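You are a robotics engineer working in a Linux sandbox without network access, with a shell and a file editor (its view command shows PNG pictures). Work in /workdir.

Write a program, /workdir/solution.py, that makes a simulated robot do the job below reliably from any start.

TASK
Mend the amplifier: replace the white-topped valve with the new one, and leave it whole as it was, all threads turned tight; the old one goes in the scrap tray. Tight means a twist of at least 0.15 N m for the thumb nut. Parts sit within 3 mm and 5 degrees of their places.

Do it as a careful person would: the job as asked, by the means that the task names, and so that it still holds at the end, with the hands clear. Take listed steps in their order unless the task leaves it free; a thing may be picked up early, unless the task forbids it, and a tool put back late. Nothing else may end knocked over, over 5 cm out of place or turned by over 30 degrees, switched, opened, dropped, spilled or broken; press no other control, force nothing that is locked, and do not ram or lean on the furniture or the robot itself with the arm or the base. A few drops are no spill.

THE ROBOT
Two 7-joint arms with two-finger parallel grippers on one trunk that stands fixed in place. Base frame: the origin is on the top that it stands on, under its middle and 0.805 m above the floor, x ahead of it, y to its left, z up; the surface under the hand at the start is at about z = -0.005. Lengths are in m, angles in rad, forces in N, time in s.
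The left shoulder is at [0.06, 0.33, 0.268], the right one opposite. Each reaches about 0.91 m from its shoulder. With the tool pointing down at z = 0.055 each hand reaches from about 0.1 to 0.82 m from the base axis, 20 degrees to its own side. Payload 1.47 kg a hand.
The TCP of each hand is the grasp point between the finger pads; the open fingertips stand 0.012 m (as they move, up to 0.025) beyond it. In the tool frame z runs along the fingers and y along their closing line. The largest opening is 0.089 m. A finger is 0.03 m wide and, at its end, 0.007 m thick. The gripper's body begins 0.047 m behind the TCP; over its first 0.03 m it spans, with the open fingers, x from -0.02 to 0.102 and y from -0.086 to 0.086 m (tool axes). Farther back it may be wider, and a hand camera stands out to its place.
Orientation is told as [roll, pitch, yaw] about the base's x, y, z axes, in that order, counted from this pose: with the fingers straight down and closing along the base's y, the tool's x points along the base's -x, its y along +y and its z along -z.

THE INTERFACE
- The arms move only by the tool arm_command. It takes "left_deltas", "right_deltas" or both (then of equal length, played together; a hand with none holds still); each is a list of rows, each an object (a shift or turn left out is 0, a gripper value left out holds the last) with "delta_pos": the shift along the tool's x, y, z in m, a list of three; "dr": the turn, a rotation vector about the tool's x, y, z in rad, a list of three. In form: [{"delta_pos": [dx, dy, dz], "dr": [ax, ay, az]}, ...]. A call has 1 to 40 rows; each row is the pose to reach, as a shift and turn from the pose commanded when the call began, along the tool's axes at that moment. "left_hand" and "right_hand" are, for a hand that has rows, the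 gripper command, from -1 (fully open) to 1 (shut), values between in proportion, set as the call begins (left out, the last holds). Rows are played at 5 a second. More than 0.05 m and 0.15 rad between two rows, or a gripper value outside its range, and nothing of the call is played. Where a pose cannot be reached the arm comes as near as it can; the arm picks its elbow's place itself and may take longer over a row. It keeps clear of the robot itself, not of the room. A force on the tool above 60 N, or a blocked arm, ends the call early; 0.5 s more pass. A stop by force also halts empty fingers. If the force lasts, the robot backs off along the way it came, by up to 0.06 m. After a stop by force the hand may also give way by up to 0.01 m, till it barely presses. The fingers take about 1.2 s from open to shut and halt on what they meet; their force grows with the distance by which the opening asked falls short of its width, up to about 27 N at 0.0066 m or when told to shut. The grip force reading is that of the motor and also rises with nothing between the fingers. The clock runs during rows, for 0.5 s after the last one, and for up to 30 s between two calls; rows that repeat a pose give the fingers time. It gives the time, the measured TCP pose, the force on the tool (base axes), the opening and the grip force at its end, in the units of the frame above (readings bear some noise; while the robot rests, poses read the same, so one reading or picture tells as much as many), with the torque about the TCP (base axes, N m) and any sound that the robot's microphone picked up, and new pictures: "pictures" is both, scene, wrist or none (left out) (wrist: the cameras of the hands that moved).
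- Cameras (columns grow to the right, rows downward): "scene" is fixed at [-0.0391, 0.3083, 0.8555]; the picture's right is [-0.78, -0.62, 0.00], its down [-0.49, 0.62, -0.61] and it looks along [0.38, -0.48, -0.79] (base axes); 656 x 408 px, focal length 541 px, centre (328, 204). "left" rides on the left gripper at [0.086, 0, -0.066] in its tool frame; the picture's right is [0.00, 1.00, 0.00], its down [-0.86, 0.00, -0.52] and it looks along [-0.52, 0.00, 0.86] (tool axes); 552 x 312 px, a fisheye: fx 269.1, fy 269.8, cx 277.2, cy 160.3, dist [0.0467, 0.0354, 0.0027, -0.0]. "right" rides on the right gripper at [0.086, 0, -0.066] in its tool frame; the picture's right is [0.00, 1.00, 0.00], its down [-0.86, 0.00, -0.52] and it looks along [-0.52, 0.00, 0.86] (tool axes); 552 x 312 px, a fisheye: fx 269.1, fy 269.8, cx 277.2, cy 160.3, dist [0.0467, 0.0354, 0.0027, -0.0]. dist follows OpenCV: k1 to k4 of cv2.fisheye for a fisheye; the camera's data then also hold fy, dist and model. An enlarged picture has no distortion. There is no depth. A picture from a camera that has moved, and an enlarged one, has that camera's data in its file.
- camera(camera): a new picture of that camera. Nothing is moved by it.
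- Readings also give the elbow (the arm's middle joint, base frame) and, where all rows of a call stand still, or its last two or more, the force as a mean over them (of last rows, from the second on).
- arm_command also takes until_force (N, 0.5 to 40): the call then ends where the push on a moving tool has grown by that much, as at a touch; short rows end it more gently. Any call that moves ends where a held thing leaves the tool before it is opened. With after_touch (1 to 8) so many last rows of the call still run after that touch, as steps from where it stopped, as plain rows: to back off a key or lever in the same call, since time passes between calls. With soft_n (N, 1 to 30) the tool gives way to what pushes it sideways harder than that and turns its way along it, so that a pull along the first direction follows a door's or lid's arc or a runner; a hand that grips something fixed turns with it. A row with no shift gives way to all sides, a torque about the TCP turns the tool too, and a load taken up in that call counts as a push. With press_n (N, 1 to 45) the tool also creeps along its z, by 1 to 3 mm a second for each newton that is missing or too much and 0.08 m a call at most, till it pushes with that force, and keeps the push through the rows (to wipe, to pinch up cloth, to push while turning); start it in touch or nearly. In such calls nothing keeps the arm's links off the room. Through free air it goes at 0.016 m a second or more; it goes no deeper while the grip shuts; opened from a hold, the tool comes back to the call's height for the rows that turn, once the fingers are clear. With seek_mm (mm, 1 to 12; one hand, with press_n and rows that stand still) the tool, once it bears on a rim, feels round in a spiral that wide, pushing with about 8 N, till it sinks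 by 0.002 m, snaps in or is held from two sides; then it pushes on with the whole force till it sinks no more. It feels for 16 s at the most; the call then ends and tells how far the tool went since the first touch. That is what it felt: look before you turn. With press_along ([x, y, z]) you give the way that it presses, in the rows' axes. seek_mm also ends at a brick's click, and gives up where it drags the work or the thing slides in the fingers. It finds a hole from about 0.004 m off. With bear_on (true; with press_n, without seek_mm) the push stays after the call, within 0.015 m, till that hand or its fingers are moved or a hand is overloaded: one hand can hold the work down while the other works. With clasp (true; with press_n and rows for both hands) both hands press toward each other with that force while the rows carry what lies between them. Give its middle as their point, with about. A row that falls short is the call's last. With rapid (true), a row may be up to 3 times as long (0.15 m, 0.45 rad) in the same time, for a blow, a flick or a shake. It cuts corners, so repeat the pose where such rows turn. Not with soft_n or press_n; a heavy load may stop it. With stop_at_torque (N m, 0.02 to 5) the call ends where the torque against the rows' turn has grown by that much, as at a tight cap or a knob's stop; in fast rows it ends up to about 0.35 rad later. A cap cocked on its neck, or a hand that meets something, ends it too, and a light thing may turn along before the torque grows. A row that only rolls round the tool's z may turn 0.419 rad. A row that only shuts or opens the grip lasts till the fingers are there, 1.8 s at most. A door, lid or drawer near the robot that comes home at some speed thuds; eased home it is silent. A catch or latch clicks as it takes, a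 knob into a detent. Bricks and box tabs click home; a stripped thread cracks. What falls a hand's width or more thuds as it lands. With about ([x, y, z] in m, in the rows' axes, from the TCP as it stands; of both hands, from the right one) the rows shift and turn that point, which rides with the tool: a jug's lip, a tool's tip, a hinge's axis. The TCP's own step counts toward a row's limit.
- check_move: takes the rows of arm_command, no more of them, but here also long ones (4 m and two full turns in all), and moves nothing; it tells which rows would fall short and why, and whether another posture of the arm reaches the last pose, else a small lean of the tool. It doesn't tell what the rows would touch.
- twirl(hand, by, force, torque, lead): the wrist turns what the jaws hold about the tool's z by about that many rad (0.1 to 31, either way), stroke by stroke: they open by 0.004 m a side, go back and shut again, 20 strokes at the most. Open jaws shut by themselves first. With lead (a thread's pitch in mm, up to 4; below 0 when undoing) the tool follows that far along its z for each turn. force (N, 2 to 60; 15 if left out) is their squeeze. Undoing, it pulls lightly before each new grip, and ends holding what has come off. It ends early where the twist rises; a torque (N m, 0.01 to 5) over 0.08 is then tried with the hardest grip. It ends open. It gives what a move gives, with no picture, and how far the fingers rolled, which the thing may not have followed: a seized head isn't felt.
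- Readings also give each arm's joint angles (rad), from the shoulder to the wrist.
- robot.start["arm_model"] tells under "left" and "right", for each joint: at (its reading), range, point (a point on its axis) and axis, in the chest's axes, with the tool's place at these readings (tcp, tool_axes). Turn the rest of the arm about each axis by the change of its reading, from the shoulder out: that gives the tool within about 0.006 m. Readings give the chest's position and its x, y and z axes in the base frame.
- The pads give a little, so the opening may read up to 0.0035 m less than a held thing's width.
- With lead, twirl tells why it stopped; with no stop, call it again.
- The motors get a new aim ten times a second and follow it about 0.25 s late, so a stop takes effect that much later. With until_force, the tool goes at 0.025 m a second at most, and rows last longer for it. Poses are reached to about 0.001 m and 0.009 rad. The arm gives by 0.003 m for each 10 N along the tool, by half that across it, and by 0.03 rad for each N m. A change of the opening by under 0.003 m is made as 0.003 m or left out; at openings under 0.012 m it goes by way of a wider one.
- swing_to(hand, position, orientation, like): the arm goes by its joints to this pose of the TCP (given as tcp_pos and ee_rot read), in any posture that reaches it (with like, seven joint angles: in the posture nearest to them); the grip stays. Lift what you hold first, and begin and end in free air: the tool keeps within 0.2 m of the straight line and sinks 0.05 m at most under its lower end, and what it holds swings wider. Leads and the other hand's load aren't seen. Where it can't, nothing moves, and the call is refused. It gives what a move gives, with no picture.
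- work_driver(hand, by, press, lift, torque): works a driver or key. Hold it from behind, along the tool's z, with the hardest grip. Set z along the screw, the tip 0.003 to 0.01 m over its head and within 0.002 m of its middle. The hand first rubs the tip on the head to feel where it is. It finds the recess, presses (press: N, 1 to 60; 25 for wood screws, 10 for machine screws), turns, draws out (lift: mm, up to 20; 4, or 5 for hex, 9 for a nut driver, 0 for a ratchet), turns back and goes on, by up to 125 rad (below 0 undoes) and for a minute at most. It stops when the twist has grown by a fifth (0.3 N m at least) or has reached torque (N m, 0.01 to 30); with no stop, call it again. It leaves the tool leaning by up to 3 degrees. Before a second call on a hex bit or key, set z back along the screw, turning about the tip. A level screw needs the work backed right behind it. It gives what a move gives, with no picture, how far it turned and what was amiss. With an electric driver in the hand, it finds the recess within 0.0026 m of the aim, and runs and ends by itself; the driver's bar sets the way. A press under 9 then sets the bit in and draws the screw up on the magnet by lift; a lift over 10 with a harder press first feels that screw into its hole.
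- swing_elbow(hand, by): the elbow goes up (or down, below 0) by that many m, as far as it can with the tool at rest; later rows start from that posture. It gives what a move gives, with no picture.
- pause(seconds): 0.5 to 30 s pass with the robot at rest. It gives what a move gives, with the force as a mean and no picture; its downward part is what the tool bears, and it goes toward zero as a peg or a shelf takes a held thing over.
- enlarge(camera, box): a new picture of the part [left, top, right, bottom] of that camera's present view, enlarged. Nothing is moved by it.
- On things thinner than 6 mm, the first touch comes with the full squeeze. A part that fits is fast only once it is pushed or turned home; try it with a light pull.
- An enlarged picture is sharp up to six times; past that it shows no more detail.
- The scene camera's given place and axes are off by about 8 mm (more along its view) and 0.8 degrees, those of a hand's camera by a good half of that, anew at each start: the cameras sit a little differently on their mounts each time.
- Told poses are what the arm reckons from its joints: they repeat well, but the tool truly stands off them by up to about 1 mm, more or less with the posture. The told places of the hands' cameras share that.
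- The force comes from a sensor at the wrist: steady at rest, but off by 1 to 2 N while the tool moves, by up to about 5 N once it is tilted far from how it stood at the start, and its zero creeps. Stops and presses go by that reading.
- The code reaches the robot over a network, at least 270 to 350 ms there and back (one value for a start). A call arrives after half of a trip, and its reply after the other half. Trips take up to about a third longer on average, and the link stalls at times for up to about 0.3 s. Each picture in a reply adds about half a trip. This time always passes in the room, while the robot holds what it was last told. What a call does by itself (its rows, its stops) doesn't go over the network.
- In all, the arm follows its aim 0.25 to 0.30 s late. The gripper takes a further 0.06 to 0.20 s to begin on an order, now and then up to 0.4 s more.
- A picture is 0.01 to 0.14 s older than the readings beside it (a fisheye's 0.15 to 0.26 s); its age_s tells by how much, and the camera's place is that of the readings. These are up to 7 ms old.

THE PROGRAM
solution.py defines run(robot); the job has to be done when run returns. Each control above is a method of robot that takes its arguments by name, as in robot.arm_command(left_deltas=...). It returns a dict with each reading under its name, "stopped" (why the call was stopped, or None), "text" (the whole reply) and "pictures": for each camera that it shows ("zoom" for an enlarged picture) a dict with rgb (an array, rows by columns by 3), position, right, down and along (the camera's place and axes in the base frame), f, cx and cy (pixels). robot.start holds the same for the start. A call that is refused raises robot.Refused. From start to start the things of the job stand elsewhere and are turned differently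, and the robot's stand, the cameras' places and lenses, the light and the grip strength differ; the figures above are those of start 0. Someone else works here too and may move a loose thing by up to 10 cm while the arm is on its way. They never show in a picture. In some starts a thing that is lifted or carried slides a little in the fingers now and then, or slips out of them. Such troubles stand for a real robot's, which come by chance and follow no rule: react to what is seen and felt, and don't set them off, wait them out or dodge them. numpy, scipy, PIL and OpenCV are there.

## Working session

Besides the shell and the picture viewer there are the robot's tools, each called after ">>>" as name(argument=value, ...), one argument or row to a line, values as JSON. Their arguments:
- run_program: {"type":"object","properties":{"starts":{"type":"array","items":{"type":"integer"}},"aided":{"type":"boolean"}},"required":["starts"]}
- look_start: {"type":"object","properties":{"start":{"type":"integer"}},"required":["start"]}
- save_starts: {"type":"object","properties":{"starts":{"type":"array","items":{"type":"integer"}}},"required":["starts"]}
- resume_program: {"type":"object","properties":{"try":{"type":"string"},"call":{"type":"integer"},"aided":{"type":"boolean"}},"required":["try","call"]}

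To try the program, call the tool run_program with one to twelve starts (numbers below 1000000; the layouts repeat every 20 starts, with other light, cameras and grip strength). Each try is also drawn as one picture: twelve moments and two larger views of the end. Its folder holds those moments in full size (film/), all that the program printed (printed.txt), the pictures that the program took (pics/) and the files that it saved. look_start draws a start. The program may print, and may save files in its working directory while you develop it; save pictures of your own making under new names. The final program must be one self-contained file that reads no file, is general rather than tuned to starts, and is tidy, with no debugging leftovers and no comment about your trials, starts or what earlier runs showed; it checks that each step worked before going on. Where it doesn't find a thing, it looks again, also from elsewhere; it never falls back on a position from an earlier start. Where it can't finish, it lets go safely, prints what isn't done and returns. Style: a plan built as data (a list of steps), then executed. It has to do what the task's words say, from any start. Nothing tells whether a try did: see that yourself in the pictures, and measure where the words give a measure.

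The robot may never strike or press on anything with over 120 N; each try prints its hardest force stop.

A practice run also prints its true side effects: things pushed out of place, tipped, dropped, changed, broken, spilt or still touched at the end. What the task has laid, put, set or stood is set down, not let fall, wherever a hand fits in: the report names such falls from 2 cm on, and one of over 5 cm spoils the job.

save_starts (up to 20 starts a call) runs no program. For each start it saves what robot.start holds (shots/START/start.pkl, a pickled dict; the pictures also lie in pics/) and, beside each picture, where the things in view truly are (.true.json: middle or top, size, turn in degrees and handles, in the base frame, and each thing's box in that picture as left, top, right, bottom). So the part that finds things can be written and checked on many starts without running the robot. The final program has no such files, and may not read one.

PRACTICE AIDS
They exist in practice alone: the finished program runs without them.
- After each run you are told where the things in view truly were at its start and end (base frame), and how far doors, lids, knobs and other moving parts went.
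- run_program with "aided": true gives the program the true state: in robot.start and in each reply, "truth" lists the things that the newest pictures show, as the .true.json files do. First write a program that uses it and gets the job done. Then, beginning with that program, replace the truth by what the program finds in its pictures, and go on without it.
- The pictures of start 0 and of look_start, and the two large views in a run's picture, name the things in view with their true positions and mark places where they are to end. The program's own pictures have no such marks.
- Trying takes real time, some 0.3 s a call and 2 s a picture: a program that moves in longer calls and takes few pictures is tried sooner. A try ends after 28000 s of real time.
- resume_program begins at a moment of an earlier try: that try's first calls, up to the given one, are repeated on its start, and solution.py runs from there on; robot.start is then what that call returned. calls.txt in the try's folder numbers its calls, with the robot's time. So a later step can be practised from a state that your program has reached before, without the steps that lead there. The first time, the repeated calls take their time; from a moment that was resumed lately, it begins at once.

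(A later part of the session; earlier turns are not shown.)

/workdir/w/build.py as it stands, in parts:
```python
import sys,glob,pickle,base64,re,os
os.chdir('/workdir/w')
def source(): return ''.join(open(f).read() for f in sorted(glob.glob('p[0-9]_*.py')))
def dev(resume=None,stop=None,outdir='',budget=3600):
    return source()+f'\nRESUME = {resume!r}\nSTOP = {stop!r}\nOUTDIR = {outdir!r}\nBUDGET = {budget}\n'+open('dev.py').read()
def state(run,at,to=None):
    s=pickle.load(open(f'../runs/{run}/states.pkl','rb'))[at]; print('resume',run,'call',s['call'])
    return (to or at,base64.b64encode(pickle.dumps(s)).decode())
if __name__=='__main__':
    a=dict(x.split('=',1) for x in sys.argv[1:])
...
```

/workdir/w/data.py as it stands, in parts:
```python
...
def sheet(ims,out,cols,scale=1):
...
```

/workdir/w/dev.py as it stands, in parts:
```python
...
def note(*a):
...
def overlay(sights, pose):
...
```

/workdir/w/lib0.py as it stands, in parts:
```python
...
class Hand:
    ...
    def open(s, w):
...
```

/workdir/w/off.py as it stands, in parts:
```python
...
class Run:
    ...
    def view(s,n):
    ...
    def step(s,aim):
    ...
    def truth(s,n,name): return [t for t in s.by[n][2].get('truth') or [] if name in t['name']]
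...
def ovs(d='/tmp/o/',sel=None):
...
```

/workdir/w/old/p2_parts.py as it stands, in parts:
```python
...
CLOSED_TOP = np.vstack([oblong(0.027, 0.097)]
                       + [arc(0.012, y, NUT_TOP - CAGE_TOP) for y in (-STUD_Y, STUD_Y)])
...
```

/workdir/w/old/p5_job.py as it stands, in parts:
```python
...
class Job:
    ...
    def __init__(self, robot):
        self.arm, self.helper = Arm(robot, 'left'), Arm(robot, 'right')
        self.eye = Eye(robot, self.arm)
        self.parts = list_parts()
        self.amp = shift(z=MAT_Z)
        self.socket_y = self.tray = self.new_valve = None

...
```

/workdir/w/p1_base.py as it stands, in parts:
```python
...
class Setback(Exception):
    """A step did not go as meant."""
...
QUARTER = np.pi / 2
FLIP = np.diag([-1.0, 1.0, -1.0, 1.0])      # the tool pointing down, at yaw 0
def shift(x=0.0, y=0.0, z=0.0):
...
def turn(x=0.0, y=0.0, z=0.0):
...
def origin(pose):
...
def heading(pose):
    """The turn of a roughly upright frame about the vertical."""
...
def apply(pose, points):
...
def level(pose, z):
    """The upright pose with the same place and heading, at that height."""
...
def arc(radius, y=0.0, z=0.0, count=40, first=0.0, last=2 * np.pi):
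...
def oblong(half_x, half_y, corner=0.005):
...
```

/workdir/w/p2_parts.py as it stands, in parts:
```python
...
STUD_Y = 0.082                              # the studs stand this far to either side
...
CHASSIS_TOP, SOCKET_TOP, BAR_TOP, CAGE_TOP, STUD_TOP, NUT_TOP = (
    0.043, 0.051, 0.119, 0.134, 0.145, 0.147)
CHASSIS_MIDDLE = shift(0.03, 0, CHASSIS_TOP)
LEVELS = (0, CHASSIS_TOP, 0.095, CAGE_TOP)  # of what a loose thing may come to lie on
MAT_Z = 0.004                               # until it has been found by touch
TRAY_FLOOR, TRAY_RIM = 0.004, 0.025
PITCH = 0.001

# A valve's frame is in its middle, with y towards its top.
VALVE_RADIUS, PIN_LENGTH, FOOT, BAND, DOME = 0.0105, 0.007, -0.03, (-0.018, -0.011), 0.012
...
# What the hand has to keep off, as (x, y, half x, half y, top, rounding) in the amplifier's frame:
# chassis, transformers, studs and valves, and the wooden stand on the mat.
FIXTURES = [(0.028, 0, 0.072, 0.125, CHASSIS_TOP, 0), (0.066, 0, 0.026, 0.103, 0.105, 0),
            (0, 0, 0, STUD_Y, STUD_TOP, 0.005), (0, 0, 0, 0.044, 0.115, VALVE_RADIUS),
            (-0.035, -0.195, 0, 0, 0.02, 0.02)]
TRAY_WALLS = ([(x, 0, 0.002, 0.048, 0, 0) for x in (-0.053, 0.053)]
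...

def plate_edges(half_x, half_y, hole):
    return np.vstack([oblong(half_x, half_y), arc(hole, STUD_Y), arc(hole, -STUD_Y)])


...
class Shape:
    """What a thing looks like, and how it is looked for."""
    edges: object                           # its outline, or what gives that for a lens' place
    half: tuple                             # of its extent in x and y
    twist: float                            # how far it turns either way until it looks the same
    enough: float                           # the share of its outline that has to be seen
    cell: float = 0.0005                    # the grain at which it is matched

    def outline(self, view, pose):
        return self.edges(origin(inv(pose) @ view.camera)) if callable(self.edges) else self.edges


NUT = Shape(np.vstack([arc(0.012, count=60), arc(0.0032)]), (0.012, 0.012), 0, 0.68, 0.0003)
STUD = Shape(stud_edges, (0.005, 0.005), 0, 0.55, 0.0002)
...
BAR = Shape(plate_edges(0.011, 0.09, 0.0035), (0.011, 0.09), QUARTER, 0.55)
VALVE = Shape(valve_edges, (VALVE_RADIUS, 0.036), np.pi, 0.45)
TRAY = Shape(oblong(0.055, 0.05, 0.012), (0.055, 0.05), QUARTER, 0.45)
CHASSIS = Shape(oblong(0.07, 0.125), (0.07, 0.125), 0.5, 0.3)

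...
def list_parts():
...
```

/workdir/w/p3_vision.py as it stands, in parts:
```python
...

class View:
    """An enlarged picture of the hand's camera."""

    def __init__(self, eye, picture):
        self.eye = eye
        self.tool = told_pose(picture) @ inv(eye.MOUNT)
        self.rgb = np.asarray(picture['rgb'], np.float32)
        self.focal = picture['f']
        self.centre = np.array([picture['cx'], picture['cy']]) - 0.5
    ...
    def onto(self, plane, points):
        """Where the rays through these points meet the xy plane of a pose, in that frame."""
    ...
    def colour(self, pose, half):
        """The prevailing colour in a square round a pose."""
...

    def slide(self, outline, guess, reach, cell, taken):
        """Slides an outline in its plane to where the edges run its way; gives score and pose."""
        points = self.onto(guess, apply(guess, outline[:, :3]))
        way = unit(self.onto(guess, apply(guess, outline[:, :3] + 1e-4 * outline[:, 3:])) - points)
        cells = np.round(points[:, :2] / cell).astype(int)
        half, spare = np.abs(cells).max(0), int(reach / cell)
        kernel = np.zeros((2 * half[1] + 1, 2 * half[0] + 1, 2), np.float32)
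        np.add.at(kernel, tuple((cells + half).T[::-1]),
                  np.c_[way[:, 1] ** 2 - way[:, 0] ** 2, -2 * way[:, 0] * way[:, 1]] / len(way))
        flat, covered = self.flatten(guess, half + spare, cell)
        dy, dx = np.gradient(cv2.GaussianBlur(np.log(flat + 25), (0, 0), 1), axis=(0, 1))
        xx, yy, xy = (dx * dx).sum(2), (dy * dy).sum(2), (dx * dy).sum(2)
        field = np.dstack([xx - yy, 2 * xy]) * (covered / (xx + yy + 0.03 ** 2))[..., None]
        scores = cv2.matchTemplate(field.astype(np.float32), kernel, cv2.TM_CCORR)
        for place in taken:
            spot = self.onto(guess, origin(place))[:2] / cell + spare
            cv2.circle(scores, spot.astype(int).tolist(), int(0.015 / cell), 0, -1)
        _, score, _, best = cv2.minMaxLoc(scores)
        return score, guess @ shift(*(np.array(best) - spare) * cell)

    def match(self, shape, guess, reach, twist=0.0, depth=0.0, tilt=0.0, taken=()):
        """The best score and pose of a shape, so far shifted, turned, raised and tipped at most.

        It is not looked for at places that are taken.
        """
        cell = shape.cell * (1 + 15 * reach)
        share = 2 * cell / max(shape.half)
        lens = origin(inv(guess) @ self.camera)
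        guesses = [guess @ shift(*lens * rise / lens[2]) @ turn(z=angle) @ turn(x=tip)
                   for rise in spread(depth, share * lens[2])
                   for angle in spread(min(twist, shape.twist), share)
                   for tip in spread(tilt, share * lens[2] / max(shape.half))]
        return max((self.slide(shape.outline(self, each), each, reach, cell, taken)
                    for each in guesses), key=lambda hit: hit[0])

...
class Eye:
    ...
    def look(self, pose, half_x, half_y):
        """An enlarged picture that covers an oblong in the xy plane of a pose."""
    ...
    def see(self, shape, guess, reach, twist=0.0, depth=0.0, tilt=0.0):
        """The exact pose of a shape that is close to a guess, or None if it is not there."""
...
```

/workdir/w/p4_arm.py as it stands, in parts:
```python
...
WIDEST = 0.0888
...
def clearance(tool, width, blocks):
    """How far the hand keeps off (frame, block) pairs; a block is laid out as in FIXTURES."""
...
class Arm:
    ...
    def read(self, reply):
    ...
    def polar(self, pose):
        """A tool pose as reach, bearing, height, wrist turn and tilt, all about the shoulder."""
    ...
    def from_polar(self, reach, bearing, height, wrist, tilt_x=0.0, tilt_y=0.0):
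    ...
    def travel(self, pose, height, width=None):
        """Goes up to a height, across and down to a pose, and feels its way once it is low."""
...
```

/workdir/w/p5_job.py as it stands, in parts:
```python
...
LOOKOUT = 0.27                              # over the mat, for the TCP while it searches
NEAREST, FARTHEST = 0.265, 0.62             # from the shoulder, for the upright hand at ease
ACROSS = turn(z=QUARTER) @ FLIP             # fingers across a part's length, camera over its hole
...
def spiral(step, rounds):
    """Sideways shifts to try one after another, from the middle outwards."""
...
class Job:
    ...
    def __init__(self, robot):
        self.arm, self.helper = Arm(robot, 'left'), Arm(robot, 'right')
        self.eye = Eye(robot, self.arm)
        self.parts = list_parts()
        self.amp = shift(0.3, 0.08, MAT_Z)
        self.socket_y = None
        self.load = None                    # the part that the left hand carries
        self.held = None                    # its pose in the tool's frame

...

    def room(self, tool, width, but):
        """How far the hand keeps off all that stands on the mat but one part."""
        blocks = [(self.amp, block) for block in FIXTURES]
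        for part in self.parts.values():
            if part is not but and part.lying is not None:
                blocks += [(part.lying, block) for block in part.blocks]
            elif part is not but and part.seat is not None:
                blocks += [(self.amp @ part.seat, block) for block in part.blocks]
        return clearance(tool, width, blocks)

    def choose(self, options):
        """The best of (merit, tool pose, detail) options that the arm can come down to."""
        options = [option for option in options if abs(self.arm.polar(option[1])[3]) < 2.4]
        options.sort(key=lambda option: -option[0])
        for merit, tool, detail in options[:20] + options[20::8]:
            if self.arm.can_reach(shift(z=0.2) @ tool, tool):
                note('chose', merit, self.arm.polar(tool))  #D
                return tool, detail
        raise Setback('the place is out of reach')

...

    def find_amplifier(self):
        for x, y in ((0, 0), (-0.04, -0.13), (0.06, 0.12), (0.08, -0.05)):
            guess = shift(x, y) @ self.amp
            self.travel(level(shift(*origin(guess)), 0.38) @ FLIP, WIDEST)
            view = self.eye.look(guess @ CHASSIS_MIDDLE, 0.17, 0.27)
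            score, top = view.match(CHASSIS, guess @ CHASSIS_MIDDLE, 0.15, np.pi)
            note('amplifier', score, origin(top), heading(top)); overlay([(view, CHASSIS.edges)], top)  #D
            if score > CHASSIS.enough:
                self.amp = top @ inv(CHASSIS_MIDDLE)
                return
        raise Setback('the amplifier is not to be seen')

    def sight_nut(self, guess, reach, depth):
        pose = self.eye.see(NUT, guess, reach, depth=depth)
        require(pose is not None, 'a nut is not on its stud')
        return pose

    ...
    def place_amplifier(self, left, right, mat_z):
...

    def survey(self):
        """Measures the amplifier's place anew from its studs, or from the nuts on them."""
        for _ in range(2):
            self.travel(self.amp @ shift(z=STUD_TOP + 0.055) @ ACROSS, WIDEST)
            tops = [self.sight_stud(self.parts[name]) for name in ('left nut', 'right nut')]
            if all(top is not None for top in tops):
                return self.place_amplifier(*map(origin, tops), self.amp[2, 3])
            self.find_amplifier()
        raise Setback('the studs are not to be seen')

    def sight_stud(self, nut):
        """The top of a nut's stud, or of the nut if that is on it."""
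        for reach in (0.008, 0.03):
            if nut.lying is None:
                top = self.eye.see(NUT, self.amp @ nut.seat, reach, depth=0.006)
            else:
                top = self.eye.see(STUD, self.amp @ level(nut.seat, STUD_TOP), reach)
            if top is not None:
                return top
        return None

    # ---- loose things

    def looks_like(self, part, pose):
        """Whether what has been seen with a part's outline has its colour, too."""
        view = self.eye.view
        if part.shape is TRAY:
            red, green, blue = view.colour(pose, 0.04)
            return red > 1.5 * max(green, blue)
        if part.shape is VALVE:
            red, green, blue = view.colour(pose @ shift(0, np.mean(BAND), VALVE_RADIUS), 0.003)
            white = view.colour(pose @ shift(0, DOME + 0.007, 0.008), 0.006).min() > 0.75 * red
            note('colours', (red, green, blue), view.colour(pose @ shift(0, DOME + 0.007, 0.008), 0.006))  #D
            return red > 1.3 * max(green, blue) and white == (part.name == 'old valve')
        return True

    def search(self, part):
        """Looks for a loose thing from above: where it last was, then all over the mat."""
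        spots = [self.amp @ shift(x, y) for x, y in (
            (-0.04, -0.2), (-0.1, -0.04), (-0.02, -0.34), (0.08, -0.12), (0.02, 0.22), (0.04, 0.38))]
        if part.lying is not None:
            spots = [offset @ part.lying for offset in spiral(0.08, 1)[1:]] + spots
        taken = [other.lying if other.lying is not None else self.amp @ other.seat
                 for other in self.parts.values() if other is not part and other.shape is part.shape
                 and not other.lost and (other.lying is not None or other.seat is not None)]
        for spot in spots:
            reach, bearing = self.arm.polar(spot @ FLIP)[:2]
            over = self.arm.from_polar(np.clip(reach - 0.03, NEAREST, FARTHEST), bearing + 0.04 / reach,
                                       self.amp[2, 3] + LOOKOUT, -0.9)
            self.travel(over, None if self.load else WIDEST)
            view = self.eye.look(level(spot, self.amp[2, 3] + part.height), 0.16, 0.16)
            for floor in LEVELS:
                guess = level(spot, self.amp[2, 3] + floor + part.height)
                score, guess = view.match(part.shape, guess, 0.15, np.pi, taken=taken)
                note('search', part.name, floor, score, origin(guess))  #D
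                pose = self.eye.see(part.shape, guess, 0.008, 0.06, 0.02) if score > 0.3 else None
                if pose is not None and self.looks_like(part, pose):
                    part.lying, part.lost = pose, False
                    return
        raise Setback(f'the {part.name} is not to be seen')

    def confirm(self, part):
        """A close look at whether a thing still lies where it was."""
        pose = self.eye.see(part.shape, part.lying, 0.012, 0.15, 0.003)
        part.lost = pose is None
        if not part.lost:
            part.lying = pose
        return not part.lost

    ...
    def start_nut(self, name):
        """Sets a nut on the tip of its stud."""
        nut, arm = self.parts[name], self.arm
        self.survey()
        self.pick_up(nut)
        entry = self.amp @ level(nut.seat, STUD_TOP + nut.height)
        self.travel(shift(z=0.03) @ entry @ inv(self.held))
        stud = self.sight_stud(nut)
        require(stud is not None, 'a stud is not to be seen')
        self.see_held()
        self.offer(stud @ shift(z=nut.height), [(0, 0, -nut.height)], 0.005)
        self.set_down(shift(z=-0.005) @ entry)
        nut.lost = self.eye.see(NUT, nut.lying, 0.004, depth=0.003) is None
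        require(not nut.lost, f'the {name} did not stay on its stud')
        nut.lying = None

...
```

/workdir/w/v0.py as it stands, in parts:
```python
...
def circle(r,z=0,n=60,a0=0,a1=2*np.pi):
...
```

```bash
        arm.settle(over @ inv(self.held), apply(self.held, [(0, FOOT - PIN_LENGTH, 0)]))
        require(arm.lower(0.008, 3, step=0.0005), 'the socket was not felt')
        touch_z = arm.tool[2, 3]
        arm.press(12, seek_mm=4)
        note('seek', (touch_z - arm.tool[2, 3]) * 1000, arm.text[-300:])  #D
        require(touch_z - arm.tool[2, 3] > 0.001, 'the pins do not find the socket')
        for force in (22, 32, 44):
            arm.press(force)
            pose = self.eye.see(VALVE, socket, 0.009, 0.03)
            if pose is not None and pose[2, 3] < socket[2, 3] + 0.0015:
                arm.grip(valve.width + 0.01)
                self.load = valve.lying = None
                return arm.lift(0.06, step=0.01)
        raise Setback('the new valve does not go home')


PLAN = [
    ('move the right hand aside', Job.park_helper),
    ('find the amplifier and calibrate the camera', Job.calibrate),
    ('undo the left nut', Job.undo_nut, 'left nut'),
    ('undo the right nut', Job.undo_nut, 'right nut'),
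    ('take the cage off', Job.take_off, 'cage'),
    ('take the bar off', Job.take_off, 'bar'),
    ('find the white-topped valve', Job.find_old_valve),
    ('put the old valve in the scrap tray', Job.scrap_old_valve),
    ('lay the new valve ready', Job.lay_new_valve_ready),
    ('plug the new valve in', Job.plug_new_valve),
    ('put the bar on', Job.put_on, 'bar'),
    ('put the cage on', Job.put_on, 'cage'),
    ('set the right nut on', Job.start_nut, 'right nut'),
    ('tighten the right nut', Job.tighten_nut, 'right nut'),
    ('set the left nut on', Job.start_nut, 'left nut'),
    ('tighten the left nut', Job.tighten_nut, 'left nut'),
    ('take the hands clear', Job.withdraw),
]
ATTEMPTS = 5


def attempt(robot, aim, *actions):
    """Runs actions in turn; tells whether all of them went as meant."""
    try:
        for action in actions:
            action()
    except (Setback, robot.Refused) as trouble:
        print(f'Setback while trying to {aim}: {trouble}')
        note('SETBACK', aim, trouble)  #D
        return False
    return True


def run(robot):
    job = Job(robot)
    for number, (aim, step, *things) in enumerate(PLAN):
        if not checkpoint(job, number, aim): continue  #D
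        action = partial(step, job, *things)
        tries = [[action]] + [[job.recover, action]] * (ATTEMPTS - 1)
        if not any(attempt(robot, aim, *actions) for actions in tries):
            attempt(robot, 'let go', job.recover, job.withdraw)
            print('Not done:', '; '.join(entry[0] for entry in PLAN[number:]))
            return
    print('The amplifier is mended and the old valve is in the scrap tray.')
E
sed -i 's/^from dataclasses import dataclass$/from dataclasses import dataclass\nfrom functools import partial/' p1_base.py
sed -i 's/^@dataclass$/@dataclass(eq=False)/' p2_parts.py
sed -i 's/        apart = np.hypot/        away = np.hypot/; s/(apart - balls/(away - balls/' p4_arm.py
sed -i 's/for attempt, offset in/for number, offset in/; s/if attempt % 5/if number % 5/' p5_job.py
python3 - <<'E'
s=open('dev.py').read()
s=s.replace("'eye', 'parts')}","'eye', 'parts', 'load')}")
open('dev.py','w').write(s)
E
python3 build.py
cat > t10.py <<'E'
from off import *
import glob,time
# chassis overview
for d in sorted(glob.glob('/workdir/runs/01[456]_*')):
    r=Run(d.split('/')[-1]); r.eye.error=np.zeros(6); r.eye.sag=np.zeros(2); n=r.zooms[0]; v=r.view(n); t=time.time()
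    sc,top=v.match(CHASSIS,shift(0.3,0.08,MAT_Z)@CHASSIS_MIDDLE,0.15,np.pi); overlay([(v,CHASSIS.edges)],top)
    tr=[x for x in r.truth(0,'amplifier') if x['name']=='amplifier']
    print(r.name,round(sc,2),((origin(top)[:2]-tr[0]['centre'][:2])*1000).round(1) if tr else None,round(np.degrees(heading(top))-90-tr[0]['yaw'],1) if tr else None,round(time.time()-t,1))
sheet(ovs(),'a.png',4,0.55)
E
python3 t10.py
```

```text
1223 lines
014_start100 0.63 [ 1.7 -8.3] -1.4 0.6
014_start108 0.71 [15.5 -9. ] -1.3 0.5
014_start115 0.68 [ 40.6 -17.6] -0.9 0.5
014_start119 0.7 [ 7.9 -6.2] 0.3 0.6
015_start120 0.68 [16.1 -1.2] -2.9 0.5
015_start123 0.53 [-100.    7.] 0.1 0.6
015_start127 0.71 [ 9.7 -2.6] -0.7 0.6
016_start121 0.71 None None 0.6
016_start123 0.53 [-100.    7.] 0.1 0.6
016_start126 0.64 [11.7 -3. ] -1.6 0.6
016_start127 0.71 [ 9.6 -1. ] -0.7 0.6
```

View /workdir/w/a.png

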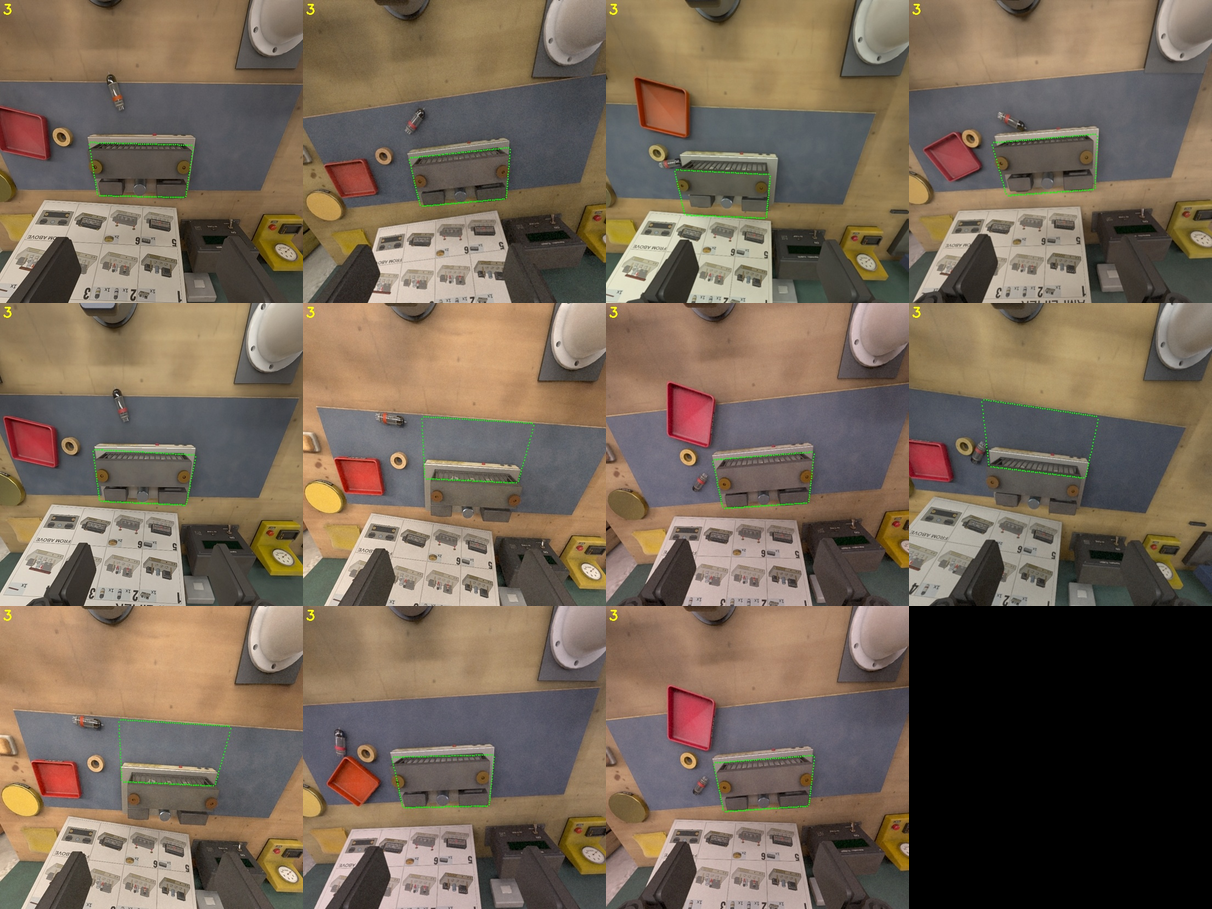

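```bash
cd /workdir/w && cat > ed.py <<'E'
def sub(f,a,b):
    s=open(f).read(); assert s.count(a)==1,(f,a,s.count(a)); open(f,'w').write(s.replace(a,b))
def between(f,a,b,new):
    s=open(f).read(); i=s.index(a); j=s.index(b,i); open(f,'w').write(s[:i]+new+s[j:])
P1,P2,P3,P4,P5=['/workdir/w/'+x for x in ('p1_base.py','p2_parts.py','p3_vision.py','p4_arm.py','p5_job.py')]
E
python3 - <<'E'
from ed import *
sub(P2,"CHASSIS_MIDDLE = shift(0.03, 0, CHASSIS_TOP)\n","")
sub(P2,"CHASSIS = Shape(oblong(0.07, 0.125), (0.07, 0.125), 0.5, 0.3)","CLOSED_TOP = Shape(plate_edges(0.027, 0.097, 0.012, NUT_TOP - CAGE_TOP), (0.027, 0.097), 0.5, 0.4)")
sub(P2,'''def plate_edges(half_x, half_y, hole):
    return np.vstack([oblong(half_x, half_y), arc(hole, STUD_Y), arc(hole, -STUD_Y)])''','''def plate_edges(half_x, half_y, radius, z=0.0):
    """A plate with a circle at each stud."""
    return np.vstack([oblong(half_x, half_y), arc(radius, STUD_Y, z), arc(radius, -STUD_Y, z)])''')
between(P5,"    def find_amplifier(","    def sight_nut(",'''    def find_amplifier(self):
        for x, y, yaw in ((0.3, 0.08, 0), (0.26, -0.05, 0), (0.36, 0.2, 0.5), (0.3, 0.15, QUARTER)):
            self.travel(shift(x, y, 0.38) @ turn(z=yaw) @ FLIP, WIDEST)
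            under = shift(x, y, self.amp[2, 3] + CAGE_TOP)
            score, top = self.eye.look(under, 0.12, 0.2).match(CLOSED_TOP, under, 0.15, np.pi)
            note('amplifier', score, origin(top), heading(top))  #D
            if score > CLOSED_TOP.enough:
                self.amp = top @ shift(z=-CAGE_TOP)
                return
        raise Setback('the amplifier is not to be seen')

''')
sub(P5,"self.amp = shift(0.3, 0.08, MAT_Z)","self.amp = shift(z=MAT_Z)")
between(P5,"    def survey(","    # ---- loose things",'''    def survey(self):
        """Measures the amplifier's place anew from its studs, or from the nuts on them."""
        for height, reach in ((0.055, 0.008), (0.07, 0.03), (0.125, 0.08)):
            self.travel(self.amp @ shift(z=STUD_TOP + height) @ ACROSS, WIDEST)
            tops = [self.sight_stud(self.parts[name], reach) for name in ('left nut', 'right nut')]
            if all(top is not None for top in tops):
                return self.place_amplifier(*map(origin, tops), self.amp[2, 3])
        raise Setback('the studs are not to be seen')

    def sight_stud(self, nut, reach):
        """The top of a nut's stud, or of the nut if that is on it."""
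        if nut.lying is None:
            return self.eye.see(NUT, self.amp @ nut.seat, reach, depth=0.006)
        return self.eye.see(STUD, self.amp @ level(nut.seat, STUD_TOP), reach)

''')
sub(P5,"stud = self.sight_stud(nut)","stud = self.sight_stud(nut, 0.008)")
E
python3 build.py
cat > t10.py <<'E'
from off import *
import glob,time
parts=list_parts()
def tryit(r,n,spot,names):
    v=r.view(n)
    for nm,tn in names:
        p=parts[nm]; taken=[]
        for k in range(2):
            t=time.time(); sc,pose=v.match(p.shape,level(spot,r.amp[2,3]+p.height),0.15,np.pi,taken=taken); taken.append(pose)
            if k==0: overlay([(v,p.shape.outline(v,pose))],pose)
            tr=[x for q in tn for x in r.truth(n,q) if 'centre' in x]
            e=min([norm(origin(pose)[:2]-x['centre'][:2]) for x in tr]+[9])
            print(f'{nm if k==0 else ""} {sc:.2f} e={e*1000:.0f} ({time.time()-t:.0f}s)',end=' | ')
    print()
for nm in ('016_start123','016_start126','016_start127'):
    r=Run(nm); z=r.step('find the new valve')
    tryit(r,z[1],r.amp@shift(-0.04,-0.2),[('new valve',('new valve','white-t')),('scrap tray',('tray',)),('left nut',('nut',)),('bar',('bar',)),('cage',('cage',))])
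sheet(ovs(),'a.png',5,0.5)
E
python3 t10.py
```

```text
1216 lines
new valve 0.59 e=4 (1s) |  0.45 e=2 (1s) | scrap tray 0.99 e=3 (1s) |  0.76 e=13 (1s) | left nut 0.78 e=452 (0s) |  0.53 e=554 (0s) | bar 0.41 e=288 (1s) |  0.37 e=459 (1s) | cage 0.35 e=290 (1s) |  0.34 e=321 (1s) | 
new valve 0.60 e=3 (1s) |  0.46 e=3 (1s) | scrap tray 0.98 e=3 (1s) |  0.71 e=15 (1s) | left nut 0.77 e=451 (0s) |  0.62 e=500 (0s) | bar 0.37 e=307 (1s) |  0.37 e=375 (1s) | cage 0.33 e=304 (1s) |  0.33 e=338 (1s) | 
new valve 0.59 e=5 (1s) |  0.45 e=24 (1s) | scrap tray 0.98 e=1 (1s) |  0.75 e=13 (1s) | left nut 0.76 e=453 (0s) |  0.45 e=438 (0s) | bar 0.41 e=228 (1s) |  0.39 e=328 (1s) | cage 0.39 e=289 (1s) |  0.34 e=361 (1s) | 
```

View /workdir/w/a.png

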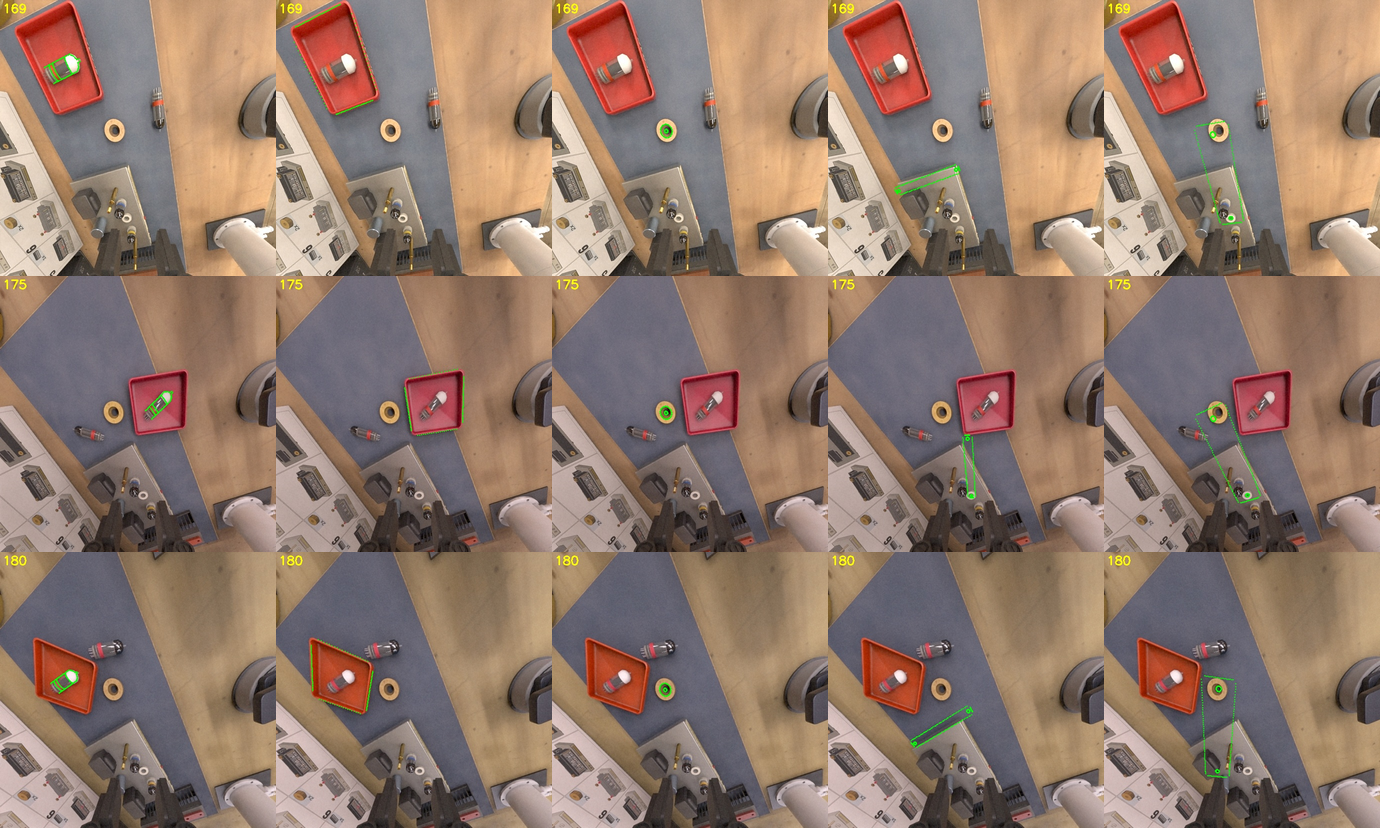

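```bash
cd /workdir/w && python3 - <<'E'
from ed import *
sub(P2,'''    cell: float = 0.0005                    # the grain at which it is matched
''','''    cell: float = 0.0005                    # the grain at which it is matched
    reds: tuple = ()                        # (point, how much red there speaks for it) pairs
''')
sub(P2,"VALVE = Shape(valve_edges, (VALVE_RADIUS, 0.036), np.pi, 0.45)",'''VALVE = Shape(valve_edges, (VALVE_RADIUS, 0.036), np.pi, 0.45, reds=(
    ((0, np.mean(BAND), VALVE_RADIUS), 0.3), ((0, 0.002, 0.007), -0.15), ((0, -0.027, 0.005), -0.15)))''')
sub(P2,'''            (-0.035, -0.195, 0, 0, 0.02, 0.02)]''','''            (*STAND[:2], 0, 0, STAND[2], 0.02)]''')
sub(P2,'''PITCH = 0.001
''','''STAND = (-0.035, -0.195, 0.02)              # the top of a wooden ring on the mat
PITCH = 0.001
''')
sub(P2,"and the wooden stand on the mat.","and the wooden ring.")
sub(P3,'''class View:''','''def is_red(rgb, share=0.48):
    return (rgb[..., 1] < share * rgb[..., 0]) & (rgb[..., 2] < (share + 0.14) * rgb[..., 0])


class View:''')
sub(P3,'''    def slide(self, outline, guess, reach, cell, taken):
        """Slides an outline in its plane to where the edges run its way; gives score and pose."""
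''','''    def slide(self, shape, guess, reach, cell, taken):
        """Slides a shape in its plane to where the edges run its way; gives score and pose."""
        outline = shape.outline(self, guess)
''')
sub(P3,'''        for place in taken:
            spot = self.onto(guess, origin(place))[:2] / cell + spare
            cv2.circle(scores, spot.astype(int).tolist(), int(0.015 / cell), 0, -1)
''','''        for point, weight in shape.reds:
            x, y = np.clip(self.onto(guess, apply(guess, point))[:2] / cell + half, 0, 2 * half).astype(int)
            scores += weight * is_red(flat[y:y + 2 * spare + 1, x:x + 2 * spare + 1])
        for place in taken:
            spot = (self.onto(guess, origin(place))[:2] / cell + spare).astype(int).tolist()
            cv2.circle(scores, spot, int(np.clip(max(shape.half), 0.02, 0.036) / cell), 0, -1)
''')
sub(P3,'''        return max((self.slide(shape.outline(self, each), each, reach, cell, taken)
                    for each in guesses), key=lambda hit: hit[0])''','''        return max((self.slide(shape, each, reach, cell, taken) for each in guesses),
                   key=lambda hit: hit[0])''')
between(P5,"    def looks_like(","    def confirm(",'''    def looks_like(self, part, pose):
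        """Whether what has been seen with a part's outline has its colours, too."""
        view = self.eye.view
        if part.shape is VALVE:
            band = view.colour(pose @ shift(0, np.mean(BAND), VALVE_RADIUS), 0.003)
            dome = view.colour(pose @ shift(0, DOME + 0.007, 0.008), 0.006)
            note('colours', band, dome)  #D
            return is_red(band, 0.65) and (dome.mean() > 0.7 * band[0]) == (part.name == 'old valve')
        return part.shape is not TRAY or is_red(view.colour(pose, 0.04), 0.6)

    def spot_in(self, view, part, spot):
        """The pose of a loose thing that a wide view shows round a spot, or None."""
        others = [other for other in self.parts.values()
                  if other is not part and other.shape is part.shape and not other.lost]
        for floor in LEVELS:
            taken = [self.amp @ shift(*STAND)] + [pose for _, pose in self.places(others)]
            for _ in range(2):
                score, guess = view.match(part.shape, level(spot, self.amp[2, 3] + floor + part.height),
                                          0.15, np.pi, taken=taken)
                note('search', part.name, floor, score, origin(guess))  #D
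                if score < part.shape.enough:
                    break
                pose = self.eye.see(part.shape, guess, 0.008, 0.06, 0.02)
                if pose is not None and self.looks_like(part, pose):
                    return pose
                taken.append(guess)
        return None

    def search(self, part):
        """Looks for a loose thing from above: round where it last was, then all over the mat."""
        spots = [self.amp @ shift(x, y) for x, y in (
            (-0.04, -0.2), (-0.1, -0.04), (-0.02, -0.34), (0.08, -0.12), (0.02, 0.22), (0.04, 0.38))]
        if part.lying is not None:
            spots = [offset @ part.lying for offset in spiral(0.08, 1)[1:]] + spots
        for spot in spots:
            reach, bearing = self.arm.polar(spot @ FLIP)[:2]
            over = self.arm.from_polar(np.clip(reach - 0.03, NEAREST, FARTHEST),
                                       bearing + 0.04 / reach, self.amp[2, 3] + LOOKOUT, -0.9)
            self.travel(over, None if self.load else WIDEST)
            view = self.eye.look(level(spot, self.amp[2, 3] + part.height), 0.15, 0.15)
            pose = self.spot_in(view, part, spot)
            if pose is not None:
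                part.lying, part.lost = pose, False
                return
        raise Setback(f'the {part.name} is not to be seen')

''')
between(P5,"    def room(","    def choose(",'''    def places(self, parts):
        """Those parts whose place is known, each with its pose."""
        return [(part, self.amp @ part.seat if part.lying is None else part.lying)
                for part in parts if part.lying is not None or part.seat is not None]

    def room(self, tool, width, but):
        """How far the hand keeps off all that stands on the mat but one part."""
        others = self.places(part for part in self.parts.values() if part is not but)
        return clearance(tool, width, [(self.amp, block) for block in FIXTURES]
                         + [(pose, block) for part, pose in others for block in part.blocks])

''')
E
python3 build.py; sed -i "s/,('left nut',('nut',)),('bar',('bar',)),('cage',('cage',))//; s/for k in range(2)/for k in range(3)/" t10.py; python3 t10.py
cat > t11.py <<'E'
from off import *
def see(r,n,guess,*a):
    v=r.view(n); r.eye.look=lambda *x:v; t=time.time(); r.eye.see(VALVE,guess,*a)
def sock(r,aim):
    amp=r.states[aim]['job']['amp']; return amp@shift(0,0,SOCKET_TOP+0.03)@turn(z=0.25-QUARTER)@turn(x=QUARTER)
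for nm,a,b,c,d in (('016_start123',195,207,211,218),('016_start127',196,208,212,None)):
    r=Run(nm); p=r.states['put the bar on']['job']['new_valve']@shift(y=0.03)
    see(r,a,p,0.012,0.15,0.003)
    rep=r.by[b][2]; tool=shift(*rep['left_tcp_pos'])@turn(*Rotation.from_euler('xyz',rep['left_ee_rot']).as_rotvec())@FLIP
    see(r,c,r.view(c).tool@inv(tool)@p,0.01,0.005,0.006,0.1)
    see(r,c,r.view(c).tool@inv(tool)@p,0.01,0.005,0.006,0.0)
    if d: see(r,d,sock(r,'put the bar on'),0.01,0.005,0.006,0.1)
for nm in ('016_start123','016_start126','016_start127'):
    r=Run(nm); see(r,r.step('pull the old valve')[0],sock(r,'pull the old valve'),0.01,0.005,0.006,0.1)
E
python3 t11.py; cut -c1-120 /tmp/o/notes.txt
```

```text
1236 lines
new valve 0.89 e=4 (1s) |  0.75 e=2 (1s) |  0.45 e=62 (1s) | scrap tray 0.99 e=3 (1s) |  0.68 e=136 (1s) |  0.67 e=96 (1s) | 
new valve 0.90 e=3 (1s) |  0.76 e=3 (1s) |  0.53 e=34 (1s) | scrap tray 0.98 e=3 (1s) |  0.61 e=67 (1s) |  0.56 e=222 (1s) | 
new valve 0.89 e=5 (1s) |  0.72 e=4 (1s) |  0.54 e=30 (1s) | scrap tray 0.98 e=1 (1s) |  0.59 e=166 (1s) |  0.56 e=254 (1s) | 
[195 0] see (0.0105, 0.036) 0.7972 [ 0.06 -0.08 -0.82] [ 0. -0.  3.] [0.3738 0.4513 0.012 ]
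[211 0] see (0.0105, 0.036) 0.7075 [-0.21 -0.36 -0.93] [-18.   0.  -2.] [0.3586 0.1261 0.1026]
[211 0] see (0.0105, 0.036) 0.7217 [-0.18 -0.03 -0.27] [-0. -0. -2.] [0.358  0.126  0.1029]
[218 0] see (0.0105, 0.036) 0.899 [-0.09  0.47  1.42] [36. -0. -1.] [0.3565 0.1257 0.0838]
[196 0] see (0.0105, 0.036) 0.8197 [0.   0.26 0.41] [ 0.  0. -0.] [0.2997 0.4276 0.016 ]
[212 0] see (0.0105, 0.036) 0.6557 [ 0.48 -0.28 -0.31] [-7.  0.  1.] [0.3227 0.1012 0.1053]
[212 0] see (0.0105, 0.036) 0.6368 [ 0.43 -0.09  0.08] [0. 0. 2.] [0.3223 0.1011 0.1055]
[152 0] see (0.0105, 0.036) 0.6474 [ 0.12  0.33 -0.08] [-1. -0. -6.] [0.3575 0.1256 0.0836]
[163 0] see (0.0105, 0.036) 0.6321 [-0.2   0.49 -0.6 ] [-1. -0.  4.] [0.3155 0.0547 0.085 ]
[158 0] see (0.0105, 0.036) 0.6225 [-0.37  0.06 -0.62] [15. -0.  8.] [0.3229 0.101  0.0862]
```

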